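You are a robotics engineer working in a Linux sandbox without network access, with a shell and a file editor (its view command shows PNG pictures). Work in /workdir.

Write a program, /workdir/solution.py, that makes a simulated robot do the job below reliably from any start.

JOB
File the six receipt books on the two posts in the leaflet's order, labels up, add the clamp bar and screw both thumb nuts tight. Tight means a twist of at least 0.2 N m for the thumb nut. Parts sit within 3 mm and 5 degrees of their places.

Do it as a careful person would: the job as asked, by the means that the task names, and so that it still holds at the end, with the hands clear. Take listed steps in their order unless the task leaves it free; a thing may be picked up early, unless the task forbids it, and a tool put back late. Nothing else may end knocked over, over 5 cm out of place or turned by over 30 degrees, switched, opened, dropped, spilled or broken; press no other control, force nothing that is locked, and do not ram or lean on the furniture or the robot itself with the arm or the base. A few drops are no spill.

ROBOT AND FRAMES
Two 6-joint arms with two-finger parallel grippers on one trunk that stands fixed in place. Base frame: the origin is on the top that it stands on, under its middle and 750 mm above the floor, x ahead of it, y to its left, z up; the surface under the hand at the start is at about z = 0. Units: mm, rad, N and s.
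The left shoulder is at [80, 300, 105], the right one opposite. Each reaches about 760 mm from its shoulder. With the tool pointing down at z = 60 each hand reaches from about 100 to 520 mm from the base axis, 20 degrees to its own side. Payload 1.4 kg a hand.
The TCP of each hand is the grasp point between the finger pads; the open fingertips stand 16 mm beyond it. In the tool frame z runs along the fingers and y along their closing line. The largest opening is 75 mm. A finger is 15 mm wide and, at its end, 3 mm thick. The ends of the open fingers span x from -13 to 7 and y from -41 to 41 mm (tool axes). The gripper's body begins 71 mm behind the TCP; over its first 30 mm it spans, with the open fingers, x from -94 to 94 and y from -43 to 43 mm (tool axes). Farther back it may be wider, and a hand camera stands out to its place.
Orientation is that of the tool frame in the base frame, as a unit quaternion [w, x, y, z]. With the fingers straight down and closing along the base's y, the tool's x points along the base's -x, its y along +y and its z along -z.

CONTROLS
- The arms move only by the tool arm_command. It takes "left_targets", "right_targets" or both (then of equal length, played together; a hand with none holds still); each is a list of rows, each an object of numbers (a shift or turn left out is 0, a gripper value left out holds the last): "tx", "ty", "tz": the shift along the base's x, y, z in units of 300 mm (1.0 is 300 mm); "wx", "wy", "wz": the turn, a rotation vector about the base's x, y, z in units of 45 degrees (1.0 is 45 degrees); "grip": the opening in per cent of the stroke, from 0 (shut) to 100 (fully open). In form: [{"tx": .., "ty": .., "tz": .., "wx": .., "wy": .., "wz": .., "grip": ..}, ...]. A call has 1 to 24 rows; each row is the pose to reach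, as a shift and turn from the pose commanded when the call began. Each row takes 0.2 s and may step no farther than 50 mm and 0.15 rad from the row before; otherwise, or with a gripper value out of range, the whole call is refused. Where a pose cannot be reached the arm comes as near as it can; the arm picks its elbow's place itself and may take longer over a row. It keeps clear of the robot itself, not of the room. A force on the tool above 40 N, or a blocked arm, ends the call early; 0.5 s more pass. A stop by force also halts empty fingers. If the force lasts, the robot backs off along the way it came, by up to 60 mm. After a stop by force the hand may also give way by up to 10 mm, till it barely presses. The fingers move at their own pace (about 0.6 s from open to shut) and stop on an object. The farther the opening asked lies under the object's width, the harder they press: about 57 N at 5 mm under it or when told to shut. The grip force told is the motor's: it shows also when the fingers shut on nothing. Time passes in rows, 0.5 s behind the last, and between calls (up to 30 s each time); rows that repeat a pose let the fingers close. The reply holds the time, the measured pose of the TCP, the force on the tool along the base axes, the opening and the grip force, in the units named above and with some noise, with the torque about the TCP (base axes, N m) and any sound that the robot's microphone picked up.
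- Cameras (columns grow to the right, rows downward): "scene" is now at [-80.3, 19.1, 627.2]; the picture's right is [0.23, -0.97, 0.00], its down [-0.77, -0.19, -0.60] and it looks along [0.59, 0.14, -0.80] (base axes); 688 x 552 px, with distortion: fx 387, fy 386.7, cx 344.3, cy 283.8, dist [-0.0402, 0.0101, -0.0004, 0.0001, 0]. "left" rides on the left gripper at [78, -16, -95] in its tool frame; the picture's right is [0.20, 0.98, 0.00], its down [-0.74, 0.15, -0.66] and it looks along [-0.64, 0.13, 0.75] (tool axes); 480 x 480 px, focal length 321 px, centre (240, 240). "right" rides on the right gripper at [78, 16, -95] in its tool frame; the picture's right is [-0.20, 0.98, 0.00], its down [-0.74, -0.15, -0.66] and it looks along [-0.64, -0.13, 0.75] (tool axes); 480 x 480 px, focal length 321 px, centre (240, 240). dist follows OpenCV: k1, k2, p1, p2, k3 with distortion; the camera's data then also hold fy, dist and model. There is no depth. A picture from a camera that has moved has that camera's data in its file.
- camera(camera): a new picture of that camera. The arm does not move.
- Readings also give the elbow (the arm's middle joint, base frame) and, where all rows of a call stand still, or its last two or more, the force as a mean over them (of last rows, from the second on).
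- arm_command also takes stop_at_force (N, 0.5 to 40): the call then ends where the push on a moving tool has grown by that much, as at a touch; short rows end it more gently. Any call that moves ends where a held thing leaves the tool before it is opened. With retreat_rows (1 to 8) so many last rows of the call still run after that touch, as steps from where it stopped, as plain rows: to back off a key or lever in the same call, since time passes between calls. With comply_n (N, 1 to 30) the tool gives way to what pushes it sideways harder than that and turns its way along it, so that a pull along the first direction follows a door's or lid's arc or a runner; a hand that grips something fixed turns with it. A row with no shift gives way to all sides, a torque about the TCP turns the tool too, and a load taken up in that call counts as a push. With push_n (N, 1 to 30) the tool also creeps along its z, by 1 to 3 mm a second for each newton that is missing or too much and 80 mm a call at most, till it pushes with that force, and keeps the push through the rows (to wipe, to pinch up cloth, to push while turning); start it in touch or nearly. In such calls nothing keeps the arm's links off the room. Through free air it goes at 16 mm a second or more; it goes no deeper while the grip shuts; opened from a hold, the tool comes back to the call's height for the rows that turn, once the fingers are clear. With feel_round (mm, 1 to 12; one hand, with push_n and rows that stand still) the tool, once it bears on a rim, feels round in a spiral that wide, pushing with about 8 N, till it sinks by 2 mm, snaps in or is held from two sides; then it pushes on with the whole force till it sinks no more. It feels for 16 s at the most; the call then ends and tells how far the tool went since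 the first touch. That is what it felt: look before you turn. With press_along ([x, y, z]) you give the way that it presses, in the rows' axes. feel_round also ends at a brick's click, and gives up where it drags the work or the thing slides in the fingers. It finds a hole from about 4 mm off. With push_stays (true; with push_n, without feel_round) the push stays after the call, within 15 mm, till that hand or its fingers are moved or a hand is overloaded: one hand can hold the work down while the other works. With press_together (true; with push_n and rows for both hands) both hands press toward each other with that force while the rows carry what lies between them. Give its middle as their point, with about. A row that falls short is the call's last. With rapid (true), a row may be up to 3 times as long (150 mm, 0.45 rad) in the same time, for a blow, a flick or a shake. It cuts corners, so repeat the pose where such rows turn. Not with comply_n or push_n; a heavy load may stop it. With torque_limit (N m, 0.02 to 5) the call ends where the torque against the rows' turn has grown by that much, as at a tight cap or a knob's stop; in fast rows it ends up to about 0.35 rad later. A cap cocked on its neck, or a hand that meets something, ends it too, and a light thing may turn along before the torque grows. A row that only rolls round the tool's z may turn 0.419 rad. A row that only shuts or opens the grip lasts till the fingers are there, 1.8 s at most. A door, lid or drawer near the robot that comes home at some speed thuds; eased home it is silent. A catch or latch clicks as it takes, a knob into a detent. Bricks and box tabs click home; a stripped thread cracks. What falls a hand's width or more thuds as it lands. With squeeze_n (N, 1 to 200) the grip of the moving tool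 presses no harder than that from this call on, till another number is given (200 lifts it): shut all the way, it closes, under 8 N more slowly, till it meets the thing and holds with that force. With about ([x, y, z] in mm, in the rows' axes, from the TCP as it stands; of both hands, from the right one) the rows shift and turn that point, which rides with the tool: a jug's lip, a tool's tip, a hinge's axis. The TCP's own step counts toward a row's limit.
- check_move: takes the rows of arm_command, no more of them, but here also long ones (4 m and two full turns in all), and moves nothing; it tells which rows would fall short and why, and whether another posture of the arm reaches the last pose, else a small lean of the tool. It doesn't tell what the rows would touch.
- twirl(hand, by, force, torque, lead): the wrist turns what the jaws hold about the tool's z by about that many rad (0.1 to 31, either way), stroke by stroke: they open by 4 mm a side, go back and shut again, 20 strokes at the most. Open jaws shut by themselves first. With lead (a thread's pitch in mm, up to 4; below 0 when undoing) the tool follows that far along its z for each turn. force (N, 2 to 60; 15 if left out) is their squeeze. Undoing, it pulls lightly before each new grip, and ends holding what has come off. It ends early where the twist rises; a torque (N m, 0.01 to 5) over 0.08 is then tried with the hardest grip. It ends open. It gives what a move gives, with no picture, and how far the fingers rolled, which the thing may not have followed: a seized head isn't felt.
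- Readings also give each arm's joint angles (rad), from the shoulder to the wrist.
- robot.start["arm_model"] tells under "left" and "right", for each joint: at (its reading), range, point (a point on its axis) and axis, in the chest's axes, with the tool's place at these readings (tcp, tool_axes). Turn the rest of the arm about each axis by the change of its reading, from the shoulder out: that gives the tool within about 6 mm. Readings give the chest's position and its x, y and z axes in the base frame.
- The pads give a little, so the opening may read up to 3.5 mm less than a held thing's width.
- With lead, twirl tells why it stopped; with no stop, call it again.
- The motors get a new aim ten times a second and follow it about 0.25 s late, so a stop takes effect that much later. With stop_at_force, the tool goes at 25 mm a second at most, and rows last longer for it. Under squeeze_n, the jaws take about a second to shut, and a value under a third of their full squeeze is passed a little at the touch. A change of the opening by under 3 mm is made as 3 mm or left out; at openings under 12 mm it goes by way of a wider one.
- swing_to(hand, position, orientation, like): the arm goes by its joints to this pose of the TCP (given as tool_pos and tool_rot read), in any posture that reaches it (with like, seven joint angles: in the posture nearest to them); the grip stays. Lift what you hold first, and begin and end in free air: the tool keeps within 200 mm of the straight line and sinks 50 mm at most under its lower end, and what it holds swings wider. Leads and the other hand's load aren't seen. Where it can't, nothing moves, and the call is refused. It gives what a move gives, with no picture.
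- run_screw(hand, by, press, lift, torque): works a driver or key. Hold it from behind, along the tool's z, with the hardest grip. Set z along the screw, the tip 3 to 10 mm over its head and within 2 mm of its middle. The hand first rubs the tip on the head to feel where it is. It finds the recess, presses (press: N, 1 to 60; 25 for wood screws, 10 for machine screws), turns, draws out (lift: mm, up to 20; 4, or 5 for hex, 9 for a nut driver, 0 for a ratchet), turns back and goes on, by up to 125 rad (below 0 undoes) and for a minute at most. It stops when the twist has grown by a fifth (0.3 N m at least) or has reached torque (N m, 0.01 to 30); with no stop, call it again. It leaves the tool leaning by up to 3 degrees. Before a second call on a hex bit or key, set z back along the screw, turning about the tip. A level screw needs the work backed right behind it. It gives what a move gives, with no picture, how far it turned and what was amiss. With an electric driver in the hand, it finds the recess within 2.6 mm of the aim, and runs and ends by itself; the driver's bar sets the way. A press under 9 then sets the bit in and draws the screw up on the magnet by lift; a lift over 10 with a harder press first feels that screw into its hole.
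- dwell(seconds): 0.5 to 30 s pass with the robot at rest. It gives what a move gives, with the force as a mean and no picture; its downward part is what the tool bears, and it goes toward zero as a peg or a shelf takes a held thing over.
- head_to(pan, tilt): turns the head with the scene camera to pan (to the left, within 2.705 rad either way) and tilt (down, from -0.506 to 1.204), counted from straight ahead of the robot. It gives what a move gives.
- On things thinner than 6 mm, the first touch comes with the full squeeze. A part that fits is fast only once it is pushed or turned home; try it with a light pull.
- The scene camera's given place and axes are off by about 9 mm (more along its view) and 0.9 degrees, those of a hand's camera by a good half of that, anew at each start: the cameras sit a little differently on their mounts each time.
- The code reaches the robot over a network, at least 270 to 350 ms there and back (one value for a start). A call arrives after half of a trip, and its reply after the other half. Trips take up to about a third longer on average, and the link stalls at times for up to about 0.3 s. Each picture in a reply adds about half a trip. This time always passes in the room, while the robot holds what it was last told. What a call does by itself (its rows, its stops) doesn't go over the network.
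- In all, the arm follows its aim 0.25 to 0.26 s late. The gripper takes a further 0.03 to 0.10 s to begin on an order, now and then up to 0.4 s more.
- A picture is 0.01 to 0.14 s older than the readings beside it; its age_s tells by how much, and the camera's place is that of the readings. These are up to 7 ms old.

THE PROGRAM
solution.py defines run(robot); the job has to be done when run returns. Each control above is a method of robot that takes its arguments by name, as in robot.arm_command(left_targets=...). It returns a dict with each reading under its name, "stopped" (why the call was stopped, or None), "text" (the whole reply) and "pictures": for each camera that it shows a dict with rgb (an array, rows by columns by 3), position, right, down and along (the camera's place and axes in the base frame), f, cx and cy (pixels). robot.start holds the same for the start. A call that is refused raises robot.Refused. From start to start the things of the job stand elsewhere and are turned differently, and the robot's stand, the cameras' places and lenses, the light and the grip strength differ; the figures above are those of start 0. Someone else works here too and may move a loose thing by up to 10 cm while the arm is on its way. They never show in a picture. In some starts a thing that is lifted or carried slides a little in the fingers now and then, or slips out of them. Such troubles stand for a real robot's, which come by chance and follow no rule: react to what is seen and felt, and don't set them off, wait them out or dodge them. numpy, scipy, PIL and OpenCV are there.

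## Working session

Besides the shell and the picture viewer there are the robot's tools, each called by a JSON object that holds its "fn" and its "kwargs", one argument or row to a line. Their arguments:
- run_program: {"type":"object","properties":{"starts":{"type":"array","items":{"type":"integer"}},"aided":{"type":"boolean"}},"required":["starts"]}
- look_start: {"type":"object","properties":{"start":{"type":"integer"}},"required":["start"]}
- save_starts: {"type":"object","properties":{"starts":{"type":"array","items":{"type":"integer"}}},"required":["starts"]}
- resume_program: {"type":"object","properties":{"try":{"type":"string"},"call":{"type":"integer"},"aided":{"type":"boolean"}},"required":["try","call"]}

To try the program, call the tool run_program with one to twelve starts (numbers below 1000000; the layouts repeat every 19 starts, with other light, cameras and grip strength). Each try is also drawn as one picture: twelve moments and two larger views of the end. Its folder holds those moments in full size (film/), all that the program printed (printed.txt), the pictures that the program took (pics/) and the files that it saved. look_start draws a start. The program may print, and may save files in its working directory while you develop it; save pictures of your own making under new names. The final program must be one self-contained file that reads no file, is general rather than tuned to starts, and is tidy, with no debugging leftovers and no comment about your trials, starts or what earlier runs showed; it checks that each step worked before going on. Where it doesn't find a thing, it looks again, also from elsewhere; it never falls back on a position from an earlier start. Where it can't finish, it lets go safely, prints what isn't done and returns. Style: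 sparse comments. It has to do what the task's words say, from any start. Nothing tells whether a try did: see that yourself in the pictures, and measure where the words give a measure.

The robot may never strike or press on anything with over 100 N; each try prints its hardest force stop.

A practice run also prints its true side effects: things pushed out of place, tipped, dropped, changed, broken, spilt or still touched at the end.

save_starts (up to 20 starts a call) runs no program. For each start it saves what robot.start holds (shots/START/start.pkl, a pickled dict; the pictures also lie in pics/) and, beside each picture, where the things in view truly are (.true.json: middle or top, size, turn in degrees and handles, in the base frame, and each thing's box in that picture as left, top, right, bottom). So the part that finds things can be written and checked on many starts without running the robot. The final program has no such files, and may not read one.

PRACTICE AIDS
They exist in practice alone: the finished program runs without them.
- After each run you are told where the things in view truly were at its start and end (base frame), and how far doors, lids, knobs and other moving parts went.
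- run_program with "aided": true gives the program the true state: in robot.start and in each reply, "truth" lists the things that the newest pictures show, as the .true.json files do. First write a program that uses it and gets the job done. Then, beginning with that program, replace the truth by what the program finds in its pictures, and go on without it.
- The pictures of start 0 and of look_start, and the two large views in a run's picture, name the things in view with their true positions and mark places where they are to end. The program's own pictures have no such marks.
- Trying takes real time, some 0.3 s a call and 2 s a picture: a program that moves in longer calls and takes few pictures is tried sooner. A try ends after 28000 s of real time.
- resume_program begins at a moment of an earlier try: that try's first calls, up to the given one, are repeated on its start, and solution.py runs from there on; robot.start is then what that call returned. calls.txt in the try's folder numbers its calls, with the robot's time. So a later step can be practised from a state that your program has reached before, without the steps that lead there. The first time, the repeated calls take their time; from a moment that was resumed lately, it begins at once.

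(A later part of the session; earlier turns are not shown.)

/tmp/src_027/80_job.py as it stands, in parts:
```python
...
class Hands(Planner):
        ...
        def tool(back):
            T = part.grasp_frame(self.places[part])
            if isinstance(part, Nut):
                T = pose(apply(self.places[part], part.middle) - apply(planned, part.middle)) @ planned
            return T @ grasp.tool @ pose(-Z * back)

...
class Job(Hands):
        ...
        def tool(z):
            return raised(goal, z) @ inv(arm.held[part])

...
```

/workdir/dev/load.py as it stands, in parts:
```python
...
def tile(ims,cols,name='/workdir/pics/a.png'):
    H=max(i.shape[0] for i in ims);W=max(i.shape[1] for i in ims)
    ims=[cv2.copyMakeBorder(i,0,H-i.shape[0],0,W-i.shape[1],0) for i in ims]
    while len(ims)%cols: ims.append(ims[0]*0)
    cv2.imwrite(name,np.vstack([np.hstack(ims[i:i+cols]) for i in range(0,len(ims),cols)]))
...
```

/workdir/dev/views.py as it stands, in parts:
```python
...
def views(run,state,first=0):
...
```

```bash
cd /workdir; cat dev/views.py; cat src/30_vision.py
```

```text
exec(open('/workdir/dev/load.py').read()); exec(open('/workdir/dev/geofit.py').read())
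exec(open('/workdir/dev/rec.py').read())
class R0:
    def __init__(s,st): s.start=st; s.start0=st
    def dwell(s,seconds): return s.start0
    def camera(s,camera): return s.next
def views(run,state,first=0):
    st,log=loadlog(run); rb=R0(st)
    job=restore(Job,rb,glob.glob(f'/workdir/runs/{run}*/{state}')[0] if not state.startswith('/') else state)
    V=[]
    for a in job.arms: a.held={}
    for i,(n,k,r) in enumerate(log):
        if n=='camera' and k['camera']!='scene':
            rb.next=r; a=job.arms[k['camera']=='right']; v=job.look(a); v.tool=a.pose; v.i=i; v.truth=r.get('truth',[]); v.side=a.side; v.opening=a.opening
            if i>=first: V.append(v)
        elif 'left_tool_pos' in r:
            for a in job.arms: a.note(r)
    return job,V
def crop(v,P,r=60,S=4,gain=1.2):
    u,w=np.clip(v.project(np.array(P,float)),0,479).astype(int)
    im=np.clip(v.image*gain,0,255).astype(np.uint8)[...,::-1]
    return cv2.resize(cv2.copyMakeBorder(im,r,r,r,r,0)[w:w+2*r,u:u+2*r],None,fx=S,fy=S,interpolation=cv2.INTER_CUBIC)


DESK_COLOUR, BOARD_COLOUR = np.array([[160.0, 163.0, 140.0], [165.0, 130.0, 88.0]])
FINGER_TIP = np.array([5.0, 1.5, 16.0])
FINGER_SECTIONS = [(16, -6, 7, 2.5), (-14, -23, 7, 9), (-62, -75, 8, 30)]


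def ramp(x, at, width):
    return np.clip((x - at) / width + 0.5, 0, 1)


def sample(image, uv):
    uv = np.asarray(uv, np.float32)
    return cv2.remap(image, uv, None, cv2.INTER_LINEAR, borderMode=cv2.BORDER_REPLICATE)


def off_colour(pixels, colour=DESK_COLOUR):
    return norm((pixels + 1) / (pixels + 1).sum(-1, keepdims=True) - colour / colour.sum(), axis=-1)


class View:
    """A picture with the pose of its camera."""

    def __init__(self, picture, T):
        self.T = T
        self.focal = np.array([picture['f'], picture.get('fy', picture['f'])])
        self.centre = np.array([picture['cx'], picture['cy']]) - 0.5
        self.dist = np.array(picture.get('dist', np.zeros(5)), float)
        self.raw = cv2.GaussianBlur(picture['rgb'].astype(np.float32), (0, 0), 0.6)
        self.size = np.array(self.raw.shape[1::-1])
        self.blocked = np.zeros(self.raw.shape[:2], np.uint8)
        self.solids = {}

    def desk_pixels(self):
        """A sample of the pixels that lie over the work area."""
        v, u = np.mgrid[0:self.size[1]:3, 0:self.size[0]:3].reshape(2, -1)
        keep = (self.blocked[v, u] == 0) & in_work_area(self.ground(np.c_[u, v], 0))
        return self.raw[v[keep], u[keep]]

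    def balance(self, cast):
        """Takes out the camera's colour cast and sets the brightness by the desk top."""
        pixels = self.desk_pixels() * cast
        desk = pixels[(off_colour(pixels) < 0.022) & (pixels.mean(1) > 60)]
        level = DESK_COLOUR.mean() / np.median(desk.mean(1)) if len(desk) > 400 else 1.1
        self.image = self.raw * np.float32(cast * level)
        self.hue, self.saturation, self.value = cv2.split(cv2.cvtColor(self.image / 255, cv2.COLOR_RGB2HSV))
        self.maps = {}
        return self

    @property
    def eye(self):
        return self.T[:3, 3]

    def project(self, P):
        C = (P - self.eye) @ self.T[:3, :3]
        xy = np.clip(C[..., :2] / np.maximum(C[..., 2:], 1), -20, 20)
        if self.dist.any():
            r2 = np.minimum((xy ** 2).sum(-1, keepdims=True), 3)
            xy = xy * (1 + self.dist[0] * r2 + self.dist[1] * r2 ** 2)
        return xy * self.focal + self.centre

    def ground(self, uv, z):
        """Where the pixels' rays meet the height z."""
        xy = (uv - self.centre) / self.focal
        r2 = (xy ** 2).sum(-1, keepdims=True)
        xy = xy / (1 + self.dist[0] * r2 + self.dist[1] * r2 ** 2)
        ray = np.concatenate([xy, np.ones_like(r2)], -1) @ self.T[:3, :3].T
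        return self.eye + ray * (z - self.eye[2]) / np.minimum(ray[..., 2:], -1e-3)

    def visible(self, uv):
        within = ((uv > 3) & (uv < self.size - 4)).all(-1)
        u, v = np.moveaxis(np.clip(np.rint(uv), 0, self.size - 1).astype(int), -1, 0)
        return within & (self.blocked[v, u] == 0)

    def cover(self, P, grow=3):
        hull = cv2.convexHull(np.rint(self.project(P)).astype(np.int32))
        cv2.fillConvexPoly(self.blocked, hull, 1)
        cv2.polylines(self.blocked, [hull], True, 1, 2 * grow + 1)

    def cover_hand(self, tool, opening, grow=3):
        for side in (-1, 1):
            rings = [corners([x0, opening / 2, z], [x1, opening / 2 + thick, z]) * [1, side, 1]
                     for z, x0, x1, thick in FINGER_SECTIONS]
            for pair in zip(rings, rings[1:]):
                self.cover(apply(tool, np.vstack(pair)), grow)
        self.cover(apply(tool, corners([-90, -62, -90], [14, 62, -60])), grow)

    def tinted(self, hue, width, saturation):
        key = (hue, width, saturation)
        if key not in self.maps:
            off = abs((self.hue - hue + 180) % 360 - 180)
            self.maps[key] = np.float32(ramp(-off, -width, 4) * ramp(self.saturation, saturation, 0.1)
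                                        * ramp(self.value, 0.09, 0.06))
        return self.maps[key]

    def gradients(self, blur):
        if blur not in self.maps:
            soft = cv2.GaussianBlur(self.image, (0, 0), blur)
            self.maps[blur] = [cv2.Sobel(soft, -1, dx, 1 - dx, scale=blur / 8) for dx in (1, 0)]
        return self.maps[blur]

    def dark(self):
        if 'dark' not in self.maps:
            warm = self.image[..., 0] - self.image[..., 2]
            self.maps['dark'] = np.float32(ramp(-self.value, -0.34, 0.14) * ramp(-abs(warm + 4), -22, 12))
        return self.maps['dark']


def in_work_area(P):
    x, y = P[..., 0], abs(P[..., 1])
    return (x > 70) & (np.hypot(x - 60, y - 300) < 580) & (y < 600) & (np.hypot(x - 60, y - 300) > 65)


def colour_cast(views):
    """The channel gains that give the desk top its own colour."""
    pixels = np.vstack([view.desk_pixels() for view in views])
    pixels, cast = pixels[(pixels.mean(1) > 80) & (pixels.mean(1) < 200)], np.ones(3)
    for spread in (0.1, 0.06, 0.04, 0.025, 0.02):
        desk = pixels[off_colour(pixels * cast) < spread]
        if len(desk) > 100:
            cast = np.median(DESK_COLOUR / (desk + 1) * desk.mean(1, keepdims=True), 0) / DESK_COLOUR.mean()
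    return cast


# An outline is an array of samples: point, tangent, inward direction, and what is known of the edge there:
# 1 that the part's colour ends, 2 that it ends or gets lighter, -1 that it gets darker outward, 0 nothing.

def line(a, b, inward, spacing=3.0, bounds=True):
    a, b = np.array(a, float), np.array(b, float)
    length = norm(b - a)
    steps = np.linspace(1.5, length - 1.5, max(2, int(length / spacing)))
    rest = np.r_[(b - a) / length, inward, bounds]
    return np.c_[a + np.outer(steps, rest[:3]), np.tile(rest, (len(steps), 1))]


def ring(centre, radius, outward, count=12, bounds=True):
    a = np.arange(count) * 2 * np.pi / count
    N = np.c_[np.cos(a), np.sin(a), 0 * a]
    return np.c_[centre + radius * N, np.cross(Z, N), N * (1 if outward else -1), np.full(count, bounds)]


def rod_side(a, b, radius, eye, toward, spacing=3.0, bounds=True):
    """The outline of a round rod on the side given by toward."""
    a, b = np.array(a, float), np.array(b, float)
    sight = (eye - a) - unit(b - a) * ((eye - a) @ unit(b - a))
    side = unit(np.cross(b - a, sight))
    side *= 1 if side @ toward >= 0 else -1
    lean = min(radius / norm(sight), 0.9)
    out = side * np.sqrt(1 - lean ** 2) + unit(sight) * lean
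    return line(a + radius * out, b + radius * out, -out, spacing, bounds)


def box_outline(lo, hi, bevel, eye, spacing=3.0, bounds=True, slant=0.0):
    """The outline of the faces that look toward the eye by more than slant, a cosine."""
    lo, hi = np.array(lo, float) + bevel, np.array(hi, float) - bevel
    edges = []
    for i in range(3):
        j, k = (i + 1) % 3, (i + 2) % 3
        for sj, sk in itertools.product((-1, 1), repeat=2):
            a, b, toward = lo.copy(), hi.copy(), np.zeros(3)
            a[j] = b[j] = hi[j] if sj > 0 else lo[j]
            a[k] = b[k] = hi[k] if sk > 0 else lo[k]
            toward[j], toward[k] = sj, sk
            faces = toward * (eye - a) > bevel + slant * norm(eye - (lo + hi) / 2)
            if faces[j] != faces[k] and hi[i] - lo[i] > 4:
                edges.append(rod_side(a, b, bevel, eye, toward, spacing, bounds))
    return np.vstack(edges + [np.zeros((0, 10))])


def behind(P, eye, lo, hi):
    """Which points a box hides from the eye."""
    d = P - eye + 1e-9
    t0, t1 = (np.array(lo) - eye) / d, (np.array(hi) - eye) / d
    enter, leave = np.minimum(t0, t1).max(1), np.maximum(t0, t1).min(1)
    return (enter < leave) & (enter < 1) & (leave > 0)


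def outline_in(view, part, T):
    E = part.outline(apply(inv(T), view.eye))
    for other, S in view.solids.items():
        if other is not part:
            for lo, hi in other.boxes:
                E = E[~behind(apply(inv(S) @ T, E[:, :3]), apply(inv(S), view.eye), lo - 1, hi + 1)]
    return E


def shown(view, part, T):
    """The points of the part's outline that the view shows, in the part's frame."""
    P = outline_in(view, part, T)[:, :3]
    return P[view.visible(view.project(apply(T, P)))]


def across(view, T, E):
    """The samples' pixels and unit normals that point into the part."""
    uv = view.project(apply(T, E[:, :3]))
    t = unit(view.project(apply(T, E[:, :3] + 0.3 * E[:, 3:6])) - uv)
    n = np.c_[-t[:, 1], t[:, 0]]
    inward = view.project(apply(T, E[:, :3] + 0.3 * E[:, 6:9])) - uv
    return uv, t, n * np.where((inward * n).sum(1) < 0, -1, 1)[:, None]


def search(view, part, poses, span, step, keep=3):
    """The best of these poses, each shifted over the desk, by how well the part's colour fills its outline."""
    colour = part.colour(view)
    grid = np.arange(-span, span + 0.1, step)
    shifts = np.array([[x, y, 0] for x in grid for y in grid])
    scale = view.focal[0] / norm(poses[0][:3, 3] - view.eye)
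    soft = cv2.GaussianBlur(colour, (0, 0), max(0.5, 0.35 * step * scale))
    found = []
    for T in poses:
        E = outline_in(view, part, T)
        E = E[E[:, 9] > 0]
        E = E[::max(1, len(E) // 60)]
        if len(E) < 8:
            continue
        n = across(view, T, E)[2] * max(1.2, min(0.7 * step, 3) * scale)
        uv = view.project(apply(T, E[:, :3]) + shifts[:, None])
        score = np.where(view.visible(uv), sample(soft, uv + n) - sample(soft, uv - n), 0.08).mean(1)
        found.append((score.max(), pose(shifts[score.argmax()]) @ T))
    return sorted(found, key=lambda f: -f[0])[:keep]


def edge_search(view, part, poses, span, rise, step, keep=4):
    """The best few of these poses, each shifted about, by how well edges run along the part's outline."""
    grid = np.arange(-span, span + 0.1, step)
    shifts = np.array(list(itertools.product(grid, grid, np.arange(-rise, rise + 0.1, 2 * step))))
    found = []
    for T in poses:
        E = outline_in(view, part, T)
        uv, _, n = across(view, T, E)
        near = (abs(uv - view.centre) < view.centre + 30).all(1)
        if near.sum() < 8:
            continue
        uv = view.project(apply(T, E[near, :3]) + shifts[:, None])
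        slope = sum(sample(g, uv) * n[near, i, None] for i, g in enumerate(view.gradients(max(1.0, 1.2 * step))))
        score = np.where(view.visible(uv), np.tanh(norm(slope, axis=2) / 12), 0.25).mean(1)
        for _ in range(keep):
            best = shifts[score.argmax()]
            found.append((score.max(), pose(best) @ T))
            score[norm((shifts - best) * [1, 1, 0.3], axis=1) < 2.2 * step] = 0
    return [T for _, T in sorted(found, key=lambda f: -f[0])[:keep]] or poses[:1]


def swivelled(T, *angles):
    return [moved(T, np.r_[0, 0, 0, 0, 0, rad(angle)]) for angle in angles]


def trace(view, part, P):
    """The ways that the part may lie near P, by its edges alone."""
    rough = [T for poses in part.LYING for T in edge_search(view, part, pose(P * [1, 1, 0]) @ poses, 30, 0, 2.5, 2)]
    return [edge_search(view, part, swivelled(T, -3, -1.5, 0, 1.5, 3), 4, 4, 1.0, 1)[0] for T in rough]


def find_edges(view, part, T, reach):
    """For each sample of the outline, the likeliest edge within reach pixels and its weight."""
    E = outline_in(view, part, T)
    uv, t, n = across(view, T, E)
    seen = view.visible(uv)
    E, uv, t, n = E[seen], uv[seen], t[seen], n[seen]
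    if not len(E):
        return E, uv, n, np.zeros(0)
    s = np.arange(-reach - 2, reach + 2.1, 0.5)
    grid = uv[:, None] + s[:, None] * n[:, None]
    profile = sum(sample(view.image, grid + a * t[:, None]) for a in (-1, 0, 1)) / 3
    slope = norm(profile[:, 2:] - profile[:, :-2], axis=2)
    colour = sample(part.colour(view), grid)
    darkens = (profile[:, 6:-2] - profile[:, 2:-6]).sum(2) > 0
    kind = E[:, 9:]
    ends = np.where(kind > 0, colour[:, 8:] * (1 - 0.9 * colour[:, :-8] * (darkens | (kind == 1))), darkens | (kind == 0))
    score = slope[:, 3:-3] * ends
    best = (score * np.exp(-0.5 * (s[4:-4] / (reach + 0.5)) ** 2)).argmax(1)
    rows = np.arange(len(E))
    peak = slope[rows[:, None], best[:, None] + np.arange(7)]
    peak = np.maximum(peak - 0.55 * peak.max(1, keepdims=True), 0) + 1e-9
    edge = uv + n * (s[4:-4][best] + 0.5 * (peak @ np.arange(-3, 4)) / peak.sum(1))[:, None]
    return E, edge, n, np.clip((score[rows, best] - 4) / 10, 0, 1) * view.visible(edge)


class Fit:
    """A part's pose fitted to the edges in some views.

    prior is a pose, sigma its spread: shifts (mm) and turns (degrees) in the base's axes."""

    PIXEL_NOISE = 0.6

    def __init__(self, views, part, T, reaches=(8, 5, 3, 2, 2), prior=None, sigma=(30, 30, 10, 10, 10, 20)):
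        prior = T if prior is None else prior
        stiffness = np.diag(1 / np.r_[sigma[:3], rad(sigma[3:])] ** 2)
        for reach in reaches:
            found = [(view,) + find_edges(view, part, T, reach) for view in views]
            strength = np.concatenate([f[4] for f in found])
            for i in range(4):
                r, J = map(np.concatenate, zip(*[self.misfit(T, *f[:4]) for f in found]))
                w = strength / (1 + (r / max(0.7, reach / (1 + i))) ** 2) ** 2
                noise = max(self.PIXEL_NOISE, reach / 3) ** 2
                self.information = J.T @ (J * w[:, None]) / noise
                pull = J.T @ (w * r) / noise + stiffness @ gap(prior, T)
                T = moved(T, -np.linalg.solve(self.information + stiffness, pull))
        self.T, self.count, self.oddness = T, len(r), gap(prior, T) @ stiffness @ gap(prior, T)
        self.score = strength @ (abs(r) < 1.1) / max(self.count, 12)

    def covariance(self, shift, degrees):
        """The pose's spread, with that of the camera's own place added."""
        own = 6 * np.linalg.inv(self.information + np.diag([1e-3] * 3 + [1] * 3))
        return own + np.diag(np.repeat([shift, rad(degrees)], 3) ** 2)

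    @staticmethod
    def misfit(T, view, E, edge, n):
        P = apply(T, E[:, :3])
        uv = view.project(P)
        grad = np.stack([((view.project(P + 0.05 * axis) - uv) * n).sum(1) for axis in (X, Y, Z)], 1) / 0.05
        return ((uv - edge) * n).sum(1), np.c_[grad, np.cross(P - T[:3, 3], grad)]


def best_fit(view, part, starts, prior, sigma):
    fits = [Fit([view], part, T, (5, 3, 2, 2), prior, sigma) for T in starts]
    return max(fits, key=lambda fit: fit.score - 0.01 * fit.oddness)


def fit_together(views, part, T):
    """Score and pose of a part by several views, whose cameras may each be a little off."""
    fits = [Fit([view], part, T, (5, 3, 2, 2), sigma=(5, 5, 4, 8, 8, 8)) for view in views]
    weights = [np.linalg.inv(fit.covariance(2.0, 0.7)) for fit in fits]
    T = moved(T, np.linalg.solve(sum(weights), sum(W @ gap(T, fit.T) for W, fit in zip(weights, fits))))
    fits = [Fit([view], part, T, (5, 3, 2), sigma=(3, 3, 3, 1, 1, 1)) for view in views]
    score = np.mean([0.3 + (fit.score - 0.3) * min(1, 1.3 * fit.count / len(outline_in(view, part, T)))
                     for view, fit in zip(views, fits)])
    return score - 0.04 * max(0, -3 - part.bottom(T)), T


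def patches(view, part, floor):
    """Where the colour patches that may be the part lie, if it rests at about that height."""
    mask = np.uint8((part.colour(view) > 0.5) & (view.blocked == 0))
    mask = cv2.morphologyEx(mask, cv2.MORPH_OPEN, np.ones((3, 3), np.uint8))
    _, labels, stats, middles = cv2.connectedComponentsWithStats(mask)
    found = []
    for label in np.nonzero(stats[1:, 4] >= 16)[0] + 1:
        P = view.ground(middles[label], floor + 15)
        size = stats[label, 4] * (norm(P - view.eye) / view.focal[0]) ** 2 / part.AREA
        if in_work_area(P) and 0.15 < size < 6:
            found.append((abs(np.log(size)), P))
            if size > 1.6:
                pixels = np.argwhere(labels == label)[:, ::-1]
                along = (pixels - middles[label]) @ np.linalg.svd(pixels - middles[label], False)[2][0]
                found += [(1, view.ground(pixels[half].mean(0), floor + 15)) for half in (along < 0, along > 0)]
    return [P - Z * 15 for _, P in sorted(found, key=lambda f: f[0])]


def match(view, part, P):
    """Fits of the ways the part may lie near P, best first."""
    found = [guess for poses in part.LYING
             for guess in search(view, part, pose(P) @ poses, part.SPAN, part.STEP, max(2, 4 // len(part.LYING)))]
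    scale = view.focal[0] / norm(P - view.eye)
    reaches = (8, 5, 3, 2, 2) if scale * part.STEP > 2.5 else (4, 3, 2, 2)
    fits = [Fit([view], part, T, reaches, sigma=(30, 30, 4, 3, 3, 20)) for filled, T in found if filled > 0.2]
    return sorted(fits, key=lambda fit: -fit.score)
```

```bash
cd /workdir; cat > /tmp/v.py <<'E'
exec(open('/workdir/dev/views.py').read())
job,V=views('027_start262','state_264.pkl',278)
ims=[]
for v in V:
    if v.i+1 in (279,282,303,305,308,318):
        t=[t for t in v.truth if t['name']=='clamp bar']
        print(v.i+1,t and (t[0]['centre'],t[0]['yaw'],t[0]['tilt']),v.tool[:3,3])
        ims.append(cv2.resize(np.clip(v.image*1.4,0,255).astype(np.uint8)[:400,...,::-1],None,fx=1.35,fy=1.35,interpolation=cv2.INTER_CUBIC))
tile(ims,3)
E
python3 /tmp/v.py
```

```text
279 ([505.0, 413.0, 48.0], -89.0, 1) [506.44 410.53  61.72]
282 ([404.0, 200.0, 128.0], -162.0, 2) [401.36 198.76 141.48]
303 ([402.0, 181.0, 102.0], -162.0, 1) [400.07 180.27 115.34]
305 ([400.0, 182.0, 126.0], -162.0, 1) [398.39 181.34 139.99]
308 ([425.0, 162.0, 118.0], -163.0, 12) [420.77 159.27 130.98]
318 ([401.0, 180.0, 109.0], -163.0, 11) [396.76 179.89 122.18]
```

View /workdir/pics/a.png

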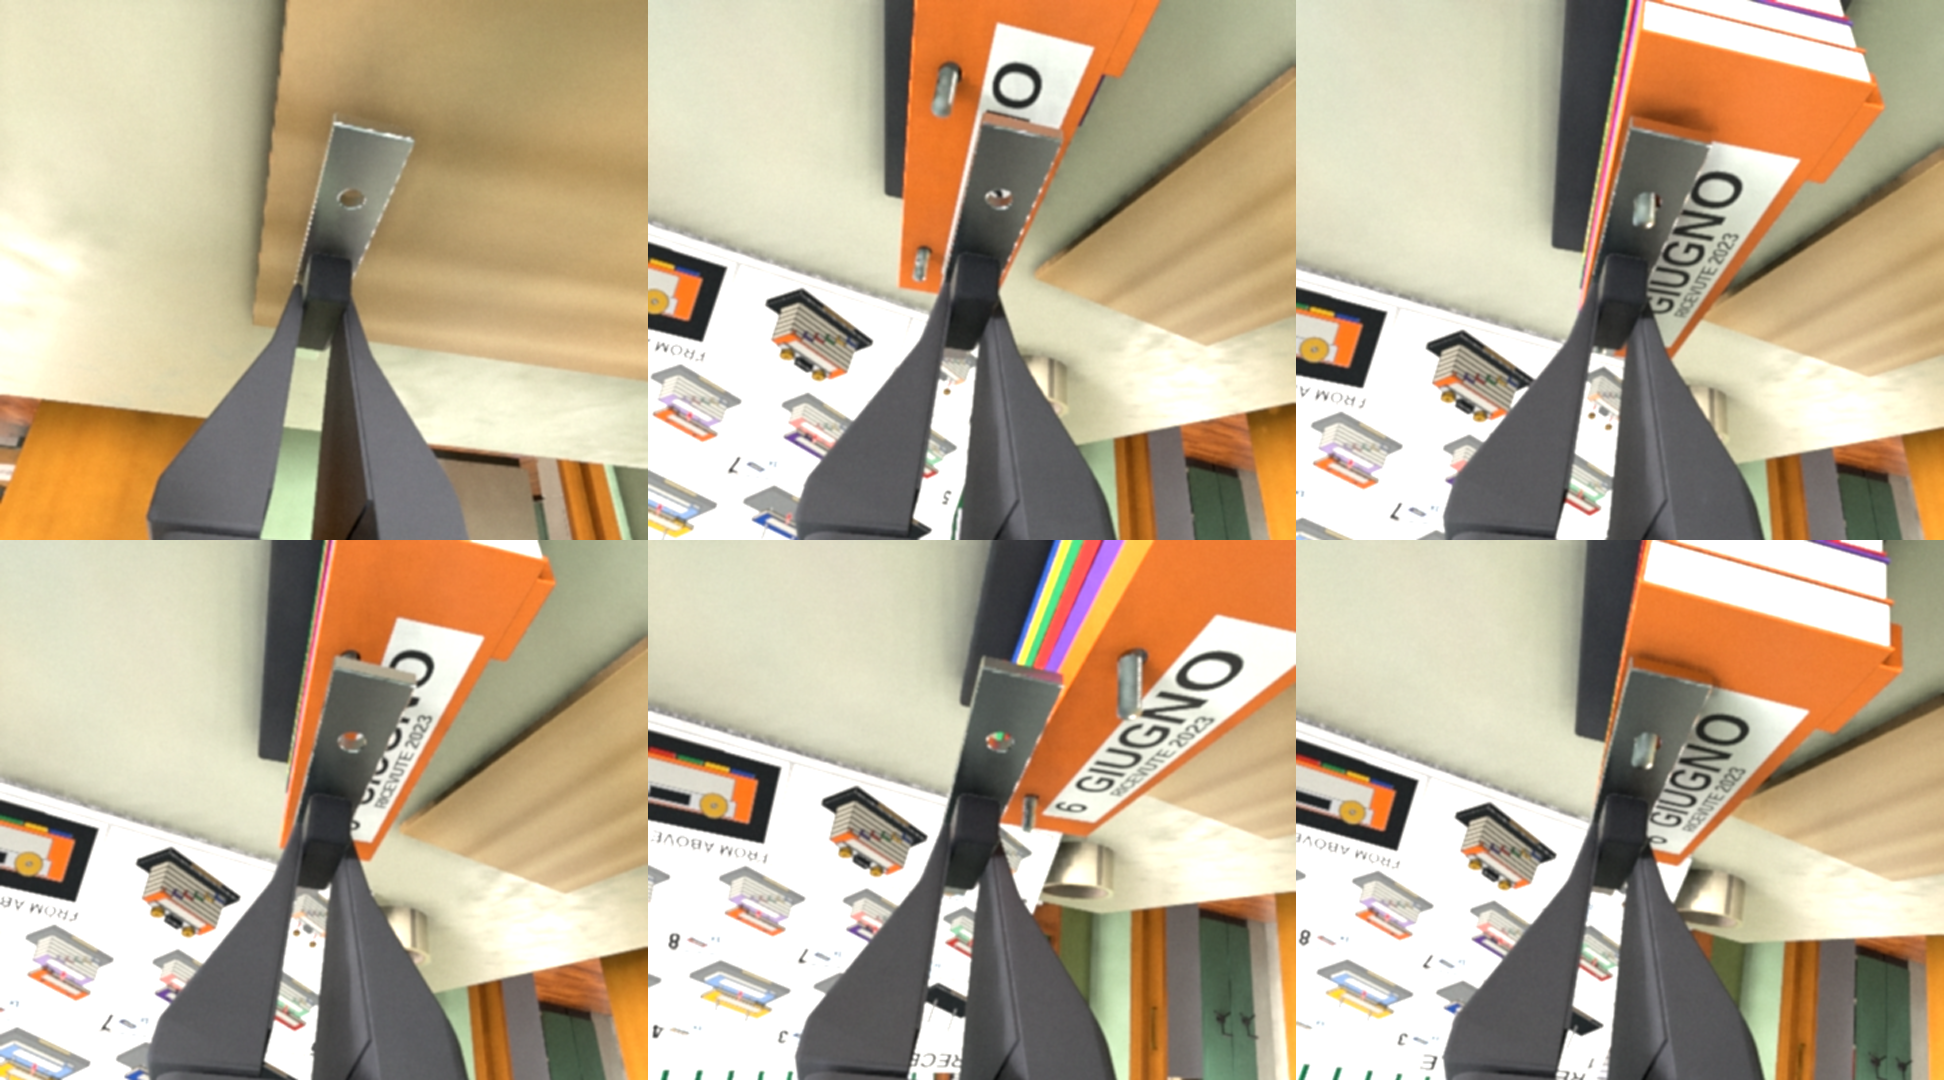

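```bash
cd /workdir; cat src/60_desk.py src/70_plan.py
```

```text
def hand_boxes(opening):
    fingers = [np.sort(np.array([[x, opening / 2, z0], [8, opening / 2 + thick, z1]]) * [1, side, 1], 0)
               for x, thick, z0, z1 in ((-7, 4, 6, 16), (-14, 6, -4, 6), (-25, 10, -16, -4), (-48, 20, -40, -16),
                                        (-75, 28, -71, -40)) for side in (-1, 1)]
    return np.array(fingers + [[[-94, -55, -200], [94, 55, -71]]])


def distance_to_boxes(P, boxes):
    outside = np.maximum(np.maximum(boxes[:, 0] - P[:, None], P[:, None] - boxes[:, 1]), 0)
    return np.sqrt((outside ** 2).sum(2).min()) if len(P) else np.inf


class Desk:
    """What is known of the things on the desk, and how to move and look among them."""

    def __init__(self, robot):
        self.robot = robot
        self.arms = [Arm(robot, side) for side in ('left', 'right')]
        self.base, self.bar = Base(), Bar()
        self.nuts = [Nut('first', -POST_X), Nut('second', POST_X)]
        self.parts = [*BOOKS, self.bar, *self.nuts]
        self.places, self.examined, self.decoys, self.last_seen = {}, set(), [], {}
        self.overview, self.head_error = None, np.eye(4)
        self.spots_seen = [(450, -270), (450, 270)]
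        self.set_borders()

    def obstacles(self, *without):
        return np.vstack([np.zeros((0, 3))] + [apply(T, part.cloud()) for part, T in self.places.items()
                                               if part not in without])

    def clearance(self, tool, opening, points, held=None, floor=0):
        """Distance of the hand and what it holds from the points, the desk top and the work area's borders."""
        near = points[norm(points - apply(tool, [0, 0, -50]), axis=1) < 200]
        room = 60
        for T, boxes in [(tool, hand_boxes(opening))] + [(tool @ H, part.boxes) for part, H in (held or {}).items()]:
            x, y, z = apply(T, boxes[:, CORNERS, [0, 1, 2]].reshape(-1, 3)).T
            beside = np.max([np.minimum(y - self.sides[0], self.sides[1] - y) + 0.6 * z, z - 110, 250 - x], 0)
            room = min(room, distance_to_boxes(apply(inv(T), near), boxes), z.min() - floor, beside.min(),
                       (self.far_edge + 0.5 * z - x).min())
        return room

    def make_room(self, arm):
        for other in self.arms:
            if other is not arm:
                self.park(other)

    def permits(self, arm, path):
        """Whether the hand keeps clear of the robot's own body on a way that ends near it."""
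        if not arm.cramped(path[-1]):
            return True
        self.make_room(arm)
        return arm.allows(path)

    def travel(self, arm, goal, opening=None):
        self.make_room(arm)
        self.go(arm, goal, opening)

    def go(self, arm, goal, opening):
        """Goes to joint angles by the lowest way that keeps clear of things."""
        if goal is None:
            raise Failed('out of reach')
        points, ends = self.obstacles(), (arm.pose, arm.pose_at(goal))
        width = max(arm.opening, opening or 0)
        rooms = [self.clearance(T, width, points, arm.held) for T in ends]
        ways = []
        for height, radius in itertools.product(range(0, 221, 20), (0, 190)):
            path = []
            for T in ends:
                out = np.r_[T[:2, 3] - arm.foot, 0]
                shift = Z * max(0, height - T[2, 3]) + unit(out) * max(0, radius - norm(out))
                if norm(shift) > 3:
                    path.append(arm.reach(pose(shift) @ T))
            path.append(goal)
            if any(q is None for q in path) or radius and all(norm(T[:2, 3] - arm.foot) > radius for T in ends):
                continue
            steps = [a + (b - a) * s for a, b in zip([arm.q] + path, path)
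                     for s in np.linspace(0, 1, int(abs(b - a).max() / 0.05) + 2)]
            spare = min(self.clearance(T, width, points, arm.held) + 2
                        - min(30, *[room + 0.25 * norm((T - end)[:3, 3]) for room, end in zip(rooms, ends)])
                        for T in map(arm.pose_at, steps))
            if spare > max([-20] + [way[0] for way in ways]) and (not any(map(arm.cramped, steps)) or arm.allows(path)):
                ways.append((spare, path))
                if spare >= 0:
                    break
        if not ways:
            raise Failed('no clear way')
        path = ways[-1][1]
        stopped = arm.follow([q for q in path[:-1] for _ in (0, 1)] + [goal], 25 if arm.held else 35, opening)
        if stopped:
            raise Failed(stopped)

    def park(self, arm):
        side = np.sign(arm.foot[1])
        T = downward([140, 500 * side, 150], rad(68) * side)
        if norm(arm.pose[:3, 3] - T[:3, 3]) > 60:
            self.go(arm, arm.reach(T), None if arm.held else OPEN)

    def look(self, arm):
        view = View(arm.look(), arm.pose @ arm.mount)
        view.cover_hand(arm.pose, arm.opening)
        view.solids = {part: arm.pose @ H for part, H in arm.held.items()}
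        return view.balance(arm.cast)

    def viewpoint(self, arm, P, swing, distance, pitch=0, lean=0, margin=25):
        """Joint angles that show P clear of the fingers, with the camera swung round from straight outward."""
        out, points = unit(np.r_[P[:2] - arm.foot, 0]), self.obstacles()
        for farther, more in itertools.product((0, 40, 80), (0, 10, -10, 20, -20, 30, 40)):
            T = downward([0, 0, 0], np.arctan2(out[1], out[0]) + rad(swing), rad(pitch))
            T = turn(np.cross(out, Z) * rad(lean + more)) @ T
            T = pose(P - apply(T @ arm.mount, unit(np.array([0, -0.35, 1])) * (distance + farther))) @ T
            q = arm.solve(T, 0.06)
            if q is not None and self.clearance(T, OPEN, points) > margin and self.permits(arm, [q]):
                return q
        return None

    def over_base(self, P, margin):
        return self.base in self.places and (abs(apply(inv(self.places[self.base]), P)[:2]) - [95, 45]).max() < margin

    def buried(self, view, P):
        """Whether the stack stands between the camera and a point."""
        if not self.base.filed:
            return False
        P, eye = apply(inv(self.places[self.base]), [P, view.eye])
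        return behind(P[None], eye, [-77, -29, -30], [77, 26, self.base.top - 3])[0]

    def candidates(self, view, part, marks, within, keep=1):
        """Fits of the part near some marks, best first, without those that have proved false."""
        spots = [P * [1, 1, 0] for P in patches(view, part, (self.base.top - PLATE) * (part is self.base))]
        if part in self.last_seen:
            spots = [P for P in patches(view, part, self.base.top - BOARD) if self.over_base(P, 10)][:3] + spots
        spots = [P for P in spots if not len(marks) or norm(marks - P[:2], axis=1).min() < within]
        taken = [(other, T[:2, 3]) for other, T in self.places.items() if other is not part] + self.decoys
        taken += [(other, apply(self.places[self.base], other.seats[0][:3, 3])[:2]) for other in self.base.filed]
        fits = [fit for P in spots[:8] for fit in match(view, part, P)[:keep]
                if fit.score > 0.35 and (part is self.base or not self.buried(view, apply(fit.T, part.middle)))]
        return sorted((fit for fit in fits if not any(
            other.kind == part.kind and norm(xy - fit.T[:2, 3]) < 15 for other, xy in taken)), key=lambda fit: -fit.score)

    def survey(self):
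        """Finds the base and the loose parts with the head camera, and notes those that have moved."""
        for arm in self.arms:
            self.park(arm)
        picture = self.robot.camera(camera='scene')['pictures']['scene']
        view = self.overview = View(picture, self.head_error @ camera_pose(picture))
        view.balance(colour_cast([view]))
        busy = self.base.filed + [part for arm in self.arms for part in arm.held]
        loose = [self.base] + [part for part in self.parts if part not in busy]
        for part in sorted(loose, key=lambda part: (part.AREA < 1000, part not in self.places)):
            T = self.places.get(part)
            if T is None or not search(view, part, [T], 6, 1.5)[0][0] > 0.25:
                marks = [S[:2, 3] for other, S in self.places.items() if other.AREA > 1000 > part.AREA]
                fits = self.candidates(view, part, np.array(marks), 250)
                if fits and (T is None or norm(gap(T, fits[0].T)[:2]) > 12):
                    self.places[part] = T = fits[0].T
                    self.examined.discard(part)
            if T is not None:
                for box in part.boxes:
                    view.cover(apply(T, corners(*box)), 0)
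        view.blocked[:] = 0
        self.set_borders()

    def set_borders(self):
        """The desk is taken to be free as far as parts have been seen to lie."""
        self.spots_seen += [self.places[part][:2, 3] for part in self.examined if part in self.places]
        x, y = np.array(self.spots_seen + [T[:2, 3] for T in self.places.values()]).T
        self.far_edge, self.sides = x.max() + 80, (y.min() - 110, y.max() + 110)

    def calibrate(self):
        """Looks at the books and the base in many postures to learn where the hands and cameras truly are."""
        marks = [part for part in [self.base, *BOOKS] if part in self.places]
        looks, tips, rough = [], {}, dict(self.places)
        for arm in self.arms:
            books = sorted(marks[1:], key=lambda part: abs(norm(self.places[part][:2, 3] - arm.foot) - 230))
            far = min(books, key=lambda part: abs(norm(self.places[part][:2, 3] - arm.foot) - 380))
            plan = [(books[0], 200, [(0, -15), (80, 0), (-80, 0)]), (far, 200, [(-60, 0), (0, 25), (60, 0)]),
                    (self.base, 260, [(75, 0), (0, 15), (-75, 0)])]
            views = []
            for part, distance, angles in plan:
                for swing, lean in angles:
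                    q = self.viewpoint(arm, apply(self.places[part], Z * 20), swing, distance, 0, lean, 45)
                    if q is not None:
                        self.travel(arm, q, OPEN)
                        views.append(View(arm.look(), arm.pose @ arm.mount))
                        views[-1].cover_hand(arm.pose, OPEN, 20)
                        looks.append((arm, arm.q, views[-1]))
            if len(views) < 3:
                raise Failed('too few views')
            arm.cast = colour_cast(views)
            seen = finger_tips([view.balance(arm.cast) for view in views], arm)
            if seen is not None:
                tips[arm] = seen
        for span, grow in ((44, 20), (12, 3)):
            sightings = []
            for arm, q, view in looks:
                view.T, view.blocked[:] = arm.pose_at(q) @ arm.mount, 0
                view.cover_hand(arm.pose_at(q), OPEN, grow)
                for part in marks:
                    T = self.places[part]
                    share = len(shown(view, part, T)) / len(outline_in(view, part, T))
                    if share > 0.55 and norm(T[:3, 3] - view.eye) < 380:
                        guesses = [T @ turn(Z * rad(a)) for a in (-5, 0, 5)]
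                        fit = Fit([view], part, search(view, part, guesses, span, 4, 1)[0][1])
                        if fit.score > 0.6:
                            sightings.append((arm, q, part, inv(view.T) @ fit.T, fit.covariance(0.5, 0.12)))
            log('sightings', [(s[0].side[0], s[2].name[:3]) for s in sightings])
            if any(sum(s[0] is arm for s in sightings) < 3 for arm in self.arms):
                raise Failed('too few sightings')
            calibrate(self.arms, tips, sightings, self.places)
        self.examined = {s[2] for s in sightings}
        self.align_head(rough, self.examined)

    def align_head(self, rough, known):
        """Corrects the head camera by the parts whose places are now known, and the other places with it."""
        view, given = self.overview, self.overview.T
        pixels = np.vstack([view.project(apply(rough[part], part.corners()[:8])) for part in known])
        points = np.vstack([apply(self.places[part], part.corners()[:8]) for part in known])
        others = {part: view.project(apply(T, part.middle)) for part, T in rough.items() if part not in known}

        def misfit(x):
            view.T = moved(given, x)
            return np.r_[(view.project(points) - pixels).ravel(), x / [9, 9, 9, 0.02, 0.02, 0.02]]

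        view.T = moved(given, least_squares(misfit, np.zeros(6), loss='soft_l1', x_scale='jac').x)
        self.head_error = view.T @ inv(given) @ self.head_error
        for part, uv in others.items():
            self.places[part] = pose(view.ground(uv, 14) - apply(rough[part], part.middle)) @ rough[part]

    def views_of(self, P, distance, pitch):
        """Two views of a point from different sides."""
        for arm in sorted(self.arms, key=lambda arm: norm(P[:2] - arm.foot)):
            views = []
            for swings in ((45, 70, 20), (-45, -70, -20, 0)):
                goals = (self.viewpoint(arm, P, swing, distance, pitch) for swing in swings)
                q = next((q for q in goals if q is not None), None)
                with suppress(Failed):
                    self.travel(arm, q, None if arm.held else OPEN)
                    views.append(self.look(arm))
            if views:
                return views
        return []

    def examine(self, part, P, again=True):
        """Looks closely at how a part near P lies; tells whether it is there."""
        views = self.views_of(P, *part.LOOK)
        guesses = [fit.T for view in views for fit in self.candidates(view, part, P[None, :2], 130, 3)[:4]]
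        guesses += [levelled(T, part.middle) for T in guesses[:1] if tilt_of(T) < rad(35)]
        if part is self.bar:
            guesses += [T for view in views for T in trace(view, part, P)]
        if (part in self.last_seen or part is self.base) and self.over_base(P, 0):
            guesses += [T for view in views[:1]
                        for T in edge_search(view, part, [self.places[self.base] @ part.seats[0]], 6, 9, 1.5, 2)]
        found = [fit_together(views, part, T) for T in guesses]
        log('   examine', part.name, P, *[f'\n        {s:.2f} {show(T)}' for s, T in sorted(found, key=lambda f: -f[0])[:4]])
        score, T = max(found, key=lambda f: f[0], default=(0, None))
        if again and score > 0.8 * part.SURE and norm((apply(T, part.middle) - P)[:2]) > 25:
            return self.examine(part, apply(T, part.middle), False)
        if score > part.SURE:
            self.places[part] = grounded(T) if part is self.base else T
            self.examined.add(part)
            self.set_borders()
        return part in self.examined

    def locate(self, part):
        """Makes sure that it is known how a part lies."""
        if part in self.examined:
            return
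        self.decoys = []
        last = self.last_seen.get(part, np.array([400, 0, 0]))
        if part in self.last_seen and self.over_base(last, 30):
            self.places.pop(part, None)
            if self.examine(part, apply(self.places[self.base], part.seats[0][:3, 3])):
                return
        for _ in range(3):
            if part not in self.places:
                self.survey()
            if part not in self.places:
                break
            if self.examine(part, apply(self.places[part], part.middle)):
                return
            if part is self.base:
                break
            self.decoys.append((part, self.places.pop(part)[:2, 3]))
        self.decoys = []
        grid = np.array(list(itertools.product((180, 330, 480), range(-450, 451, 150), [12])), float)
        for P in [np.r_[last[:2], 12]] + sorted(grid, key=lambda P: norm((P - last)[:2])):
            if self.sides[0] < P[1] < self.sides[1] and self.examine(part, P):
                return
        raise Failed('it is nowhere to be seen')

    def bare_levels(self):
        """For the heights of the desk and the boards: how far the overview shows them bare around given points."""
        view, levels = self.overview, {}
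        for z in (0, BOARD):
            P = np.stack(np.meshgrid(np.arange(0, 600, 4), np.arange(-600, 600, 4), [z], indexing='ij'), -1)[:, :, 0]
            pixels = sample(view.image, view.project(P))
            grey = np.uint8(pixels.mean(2).clip(0, 255))
            plain = (cv2.absdiff(grey, cv2.medianBlur(grey, 9)) < (28 if z else 12)) & (grey > 70) & (grey < 215)
            bare = np.uint8(plain & (off_colour(pixels, BOARD_COLOUR) < 0.06 if z else off_colour(pixels) < 0.035))
            bare = cv2.morphologyEx(bare & in_work_area(P), cv2.MORPH_CLOSE, np.ones((2, 2), np.uint8))
            room = 4 * cv2.distanceTransform(bare, cv2.DIST_L2, 3)
            levels[z] = lambda Q, room=room: sample(room, (Q[None, :, 1::-1] + [600, 0]) / 4)[0]
        return levels


HOVER = 65.0
SPREAD = 16.0
Plan = namedtuple('Plan', 'cost arm grasp')


class Planner(Desk):
    """Chooses arms, grasps and spots."""

    def strain(self, arm, *poses):
        """What it costs an arm to take these poses; infinite where it can't."""
        cost = 0
        for T in poses:
            q = arm.solve(T, 0.05)
            if q is None:
                return np.inf
            cost = max(cost, 12 * max(0, 0.3 - arm.room(q)) + 3 * arm.cramped(q))
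        return cost

    def pick_cost(self, arm, part, T, grasp, points):
        frame = part.grasp_frame(T)
        tool = frame @ grasp.tool
        cost = self.strain(arm, tool, tool @ pose(-Z * 30))
        if cost == np.inf:
            return cost
        room = self.clearance(tool, grasp.width + SPREAD, points, floor=part.bottom(frame) - 1)
        return cost + max(0, 2.5 - room) * 4 if room > 0.5 else np.inf

    def seat_cost(self, arm, tool, seat, base):
        """The cost of filing a part, with the tool given in the part's frame."""
        tool = base @ seat @ tool
        return self.strain(arm, tool, raised(tool, POST_TOP + 8 - seat[2, 3]))

    def filings(self, part, base):
        """The plans by which an upright part can be filed, wherever it is taken from."""
        plans, costs = [], {}
        for arm, grasp in itertools.product(self.arms, part.grasps(np.eye(4))):
            if not grasp.fits:
                continue
            if isinstance(part, Nut):
                key = arm, round(grasp.tool[2, 2], 2), grasp.tool[2, 0] > 0
                if key not in costs:
                    costs[key] = self.stroke(arm, grasp.tool, part, base, rad(45))[0]
                cost = costs[key]
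            else:
                cost = min(self.seat_cost(arm, grasp.tool, seat, base) for seat in part.seats)
            plans.append(Plan(cost + grasp.cost, arm, grasp))
        return sorted((plan for plan in plans if plan.cost < np.inf), key=lambda plan: plan.cost)

    def stroke(self, arm, tool, nut, base, wanted):
        """Cost, first pose of the nut and angle of the best clockwise stroke with the tool so placed on the nut."""
        count, seat = 24, base @ nut.seats[0]
        step, points = 2 * np.pi / count, apply(base, self.bar.cloud() + self.bar.seats[0][:3, 3])
        seats = [seat @ turn(-Z * step * i) for i in range(count)]
        costs = [self.strain(arm, raised(S @ tool, 20), S @ tool)
                 + max(0, 2 - self.clearance(S @ tool, 23, points)) for S in seats] * 2
        ends = [max(0, 5 - self.clearance(S @ tool, NUT_OPENING, points)) for S in seats] * 2
        options = [(max(costs[i:i + n + 1]) + 0.6 * ends[i] + 0.2 * ends[i + n] + 4 * (wanted / step / n - 1), i, n)
                   for i in range(count) for n in range(3, round(wanted / step) + 1)]
        cost, i, n = min(options)
        return cost, seats[i], n * step

    def turning(self, nut, base):
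        """Cost, arm, tool pose on the nut, the nut's first pose and the angle of the best strokes to screw it with."""
        options = []
        for arm, pitch in itertools.product(self.arms, (0, 15, 25, 35)):
            tool = raised(nut.grasp(0, pitch).tool @ pose(X * (1.5 - pitch / 10)), 1)
            cost, start, angle = self.stroke(arm, tool, nut, base, rad(165))
            options.append((cost + pitch / 12, arm, tool, start, angle))
        return min(options, key=lambda option: option[0])

    def direct(self, part, T, filings, leeway=np.inf):
        """The plans that take the part from T straight to the posts."""
        if tilt_of(part.grasp_frame(T)) > part.UPRIGHT:
            return []
        points, plans = self.obstacles(part), []
        for plan in filings:
            if not plans or plan.cost < min(other.cost for other in plans) + leeway:
                cost = self.pick_cost(plan.arm, part, T, plan.grasp, points)
                if cost < np.inf:
                    plans.append(Plan(plan.cost + cost, plan.arm, plan.grasp))
        return sorted(plans, key=lambda plan: plan.cost)

    def allowed(self, arm, tool):
        """Whether the hand can go down to a pose, with a margin toward the arm's foot."""
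        tool = pose(7 * unit(np.r_[arm.foot - tool[:2, 3], 0])) @ tool
        path = [arm.reach(tool @ pose(-Z * back)) for back in (HOVER, 30, 0)]
        return all(q is not None for q in path) and self.permits(arm, path)

    def first_allowed(self, part, plans, count):
        frame = part.grasp_frame(self.places[part])
        return list(itertools.islice((plan for plan in plans[:90] if self.allowed(plan.arm, frame @ plan.grasp.tool)),
                                     count))

    def laid_down(self, H, part, P, yaw):
        """The tool pose that sets a part held at H down at P, as upright as may be."""
        lean = (unit(np.cross(Z, H[:3, 2])) if tilt_of(H) > rad(22) else X) * (np.pi - tilt_of(H))
        tool = downward([0, 0, 0], yaw) @ turn(np.clip(lean, -STEEPEST, STEEPEST))
        tool = pose(P - apply(tool @ H, part.middle)) @ tool
        return raised(tool, P[2] - part.bottom(tool @ H))

    def spot_for(self, arm, part, H, filings):
        """Cost and tool pose of the best place to lay a held part so that it can be taken anew and filed."""
        bare, points = self.bare_levels(), self.obstacles(part)
        feet = [arm.foot, filings[0].arm.foot] if filings else [arm.foot]
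        grid = np.array(list(itertools.product(range(140, 460, 20), range(-440, 441, 20))), float)
        spots = np.array([np.r_[xy, z] for z in bare for xy in grid[bare[z](grid) > 30]]).reshape(-1, 3)
        order = np.argsort(np.max([abs(norm(spots[:, :2] - foot, axis=1) - 300) for foot in feet], 0)
                           + np.maximum(0, 210 - norm(spots, axis=1)))
        options = []
        for P in spots[order]:
            here = []
            for yaw in rad(np.arange(0, 360, 30)):
                tool = self.laid_down(H, part, P, yaw)
                T = part.settled(tool @ H)
                if bare[P[2]](apply(T, part.cloud())).min() < 18:
                    continue
                cost = self.strain(arm, tool, raised(tool, 40))
                if cost < np.inf and self.clearance(tool, OPEN, points, {part: H}, floor=-50) > 10:
                    after = self.direct(part, T, filings[:40], 0)
                    here.append((cost + (after[0].cost if after else 50), tool))
            here.sort(key=lambda option: option[0])
            options += itertools.islice((option for option in here[:2] if self.allowed(arm, option[1])), 1)
            if sum(cost < 50 for cost, _ in options) >= 3 or len(options) > 10:
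                break
        return min(options, key=lambda option: option[0], default=(np.inf, None))

    def relays(self, part, filings):
        """The plans that lay the part down elsewhere first."""
        T, points = self.places[part], self.obstacles(part)
        plans = []
        for arm in self.arms:
            picks = [(self.pick_cost(arm, part, T, grasp, points) + grasp.cost, grasp) for grasp in part.grasps(T)]
            picks = [Plan(cost, arm, grasp) for cost, grasp in sorted(picks, key=lambda pick: pick[0]) if cost < np.inf]
            for plan in self.first_allowed(part, picks, 2):
                cost = self.spot_for(arm, part, plan.grasp.held, filings)[0]
                plans.append(Plan(plan.cost + cost, arm, plan.grasp))
        return sorted((plan for plan in plans if plan.cost < np.inf), key=lambda plan: plan.cost)

    def plan(self, part):
        """The best plan, and whether it files the part at once."""
        filings = self.filings(part, self.places[self.base])
        if not filings:
            raise Failed('the posts are out of reach')
        for plan in self.first_allowed(part, self.direct(part, self.places[part], filings), 1):
            return plan, True
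        self.survey()
        for plan in self.relays(part, filings):
            return plan, False
        self.examined.discard(part)
        raise Failed('no hand can take it')
```

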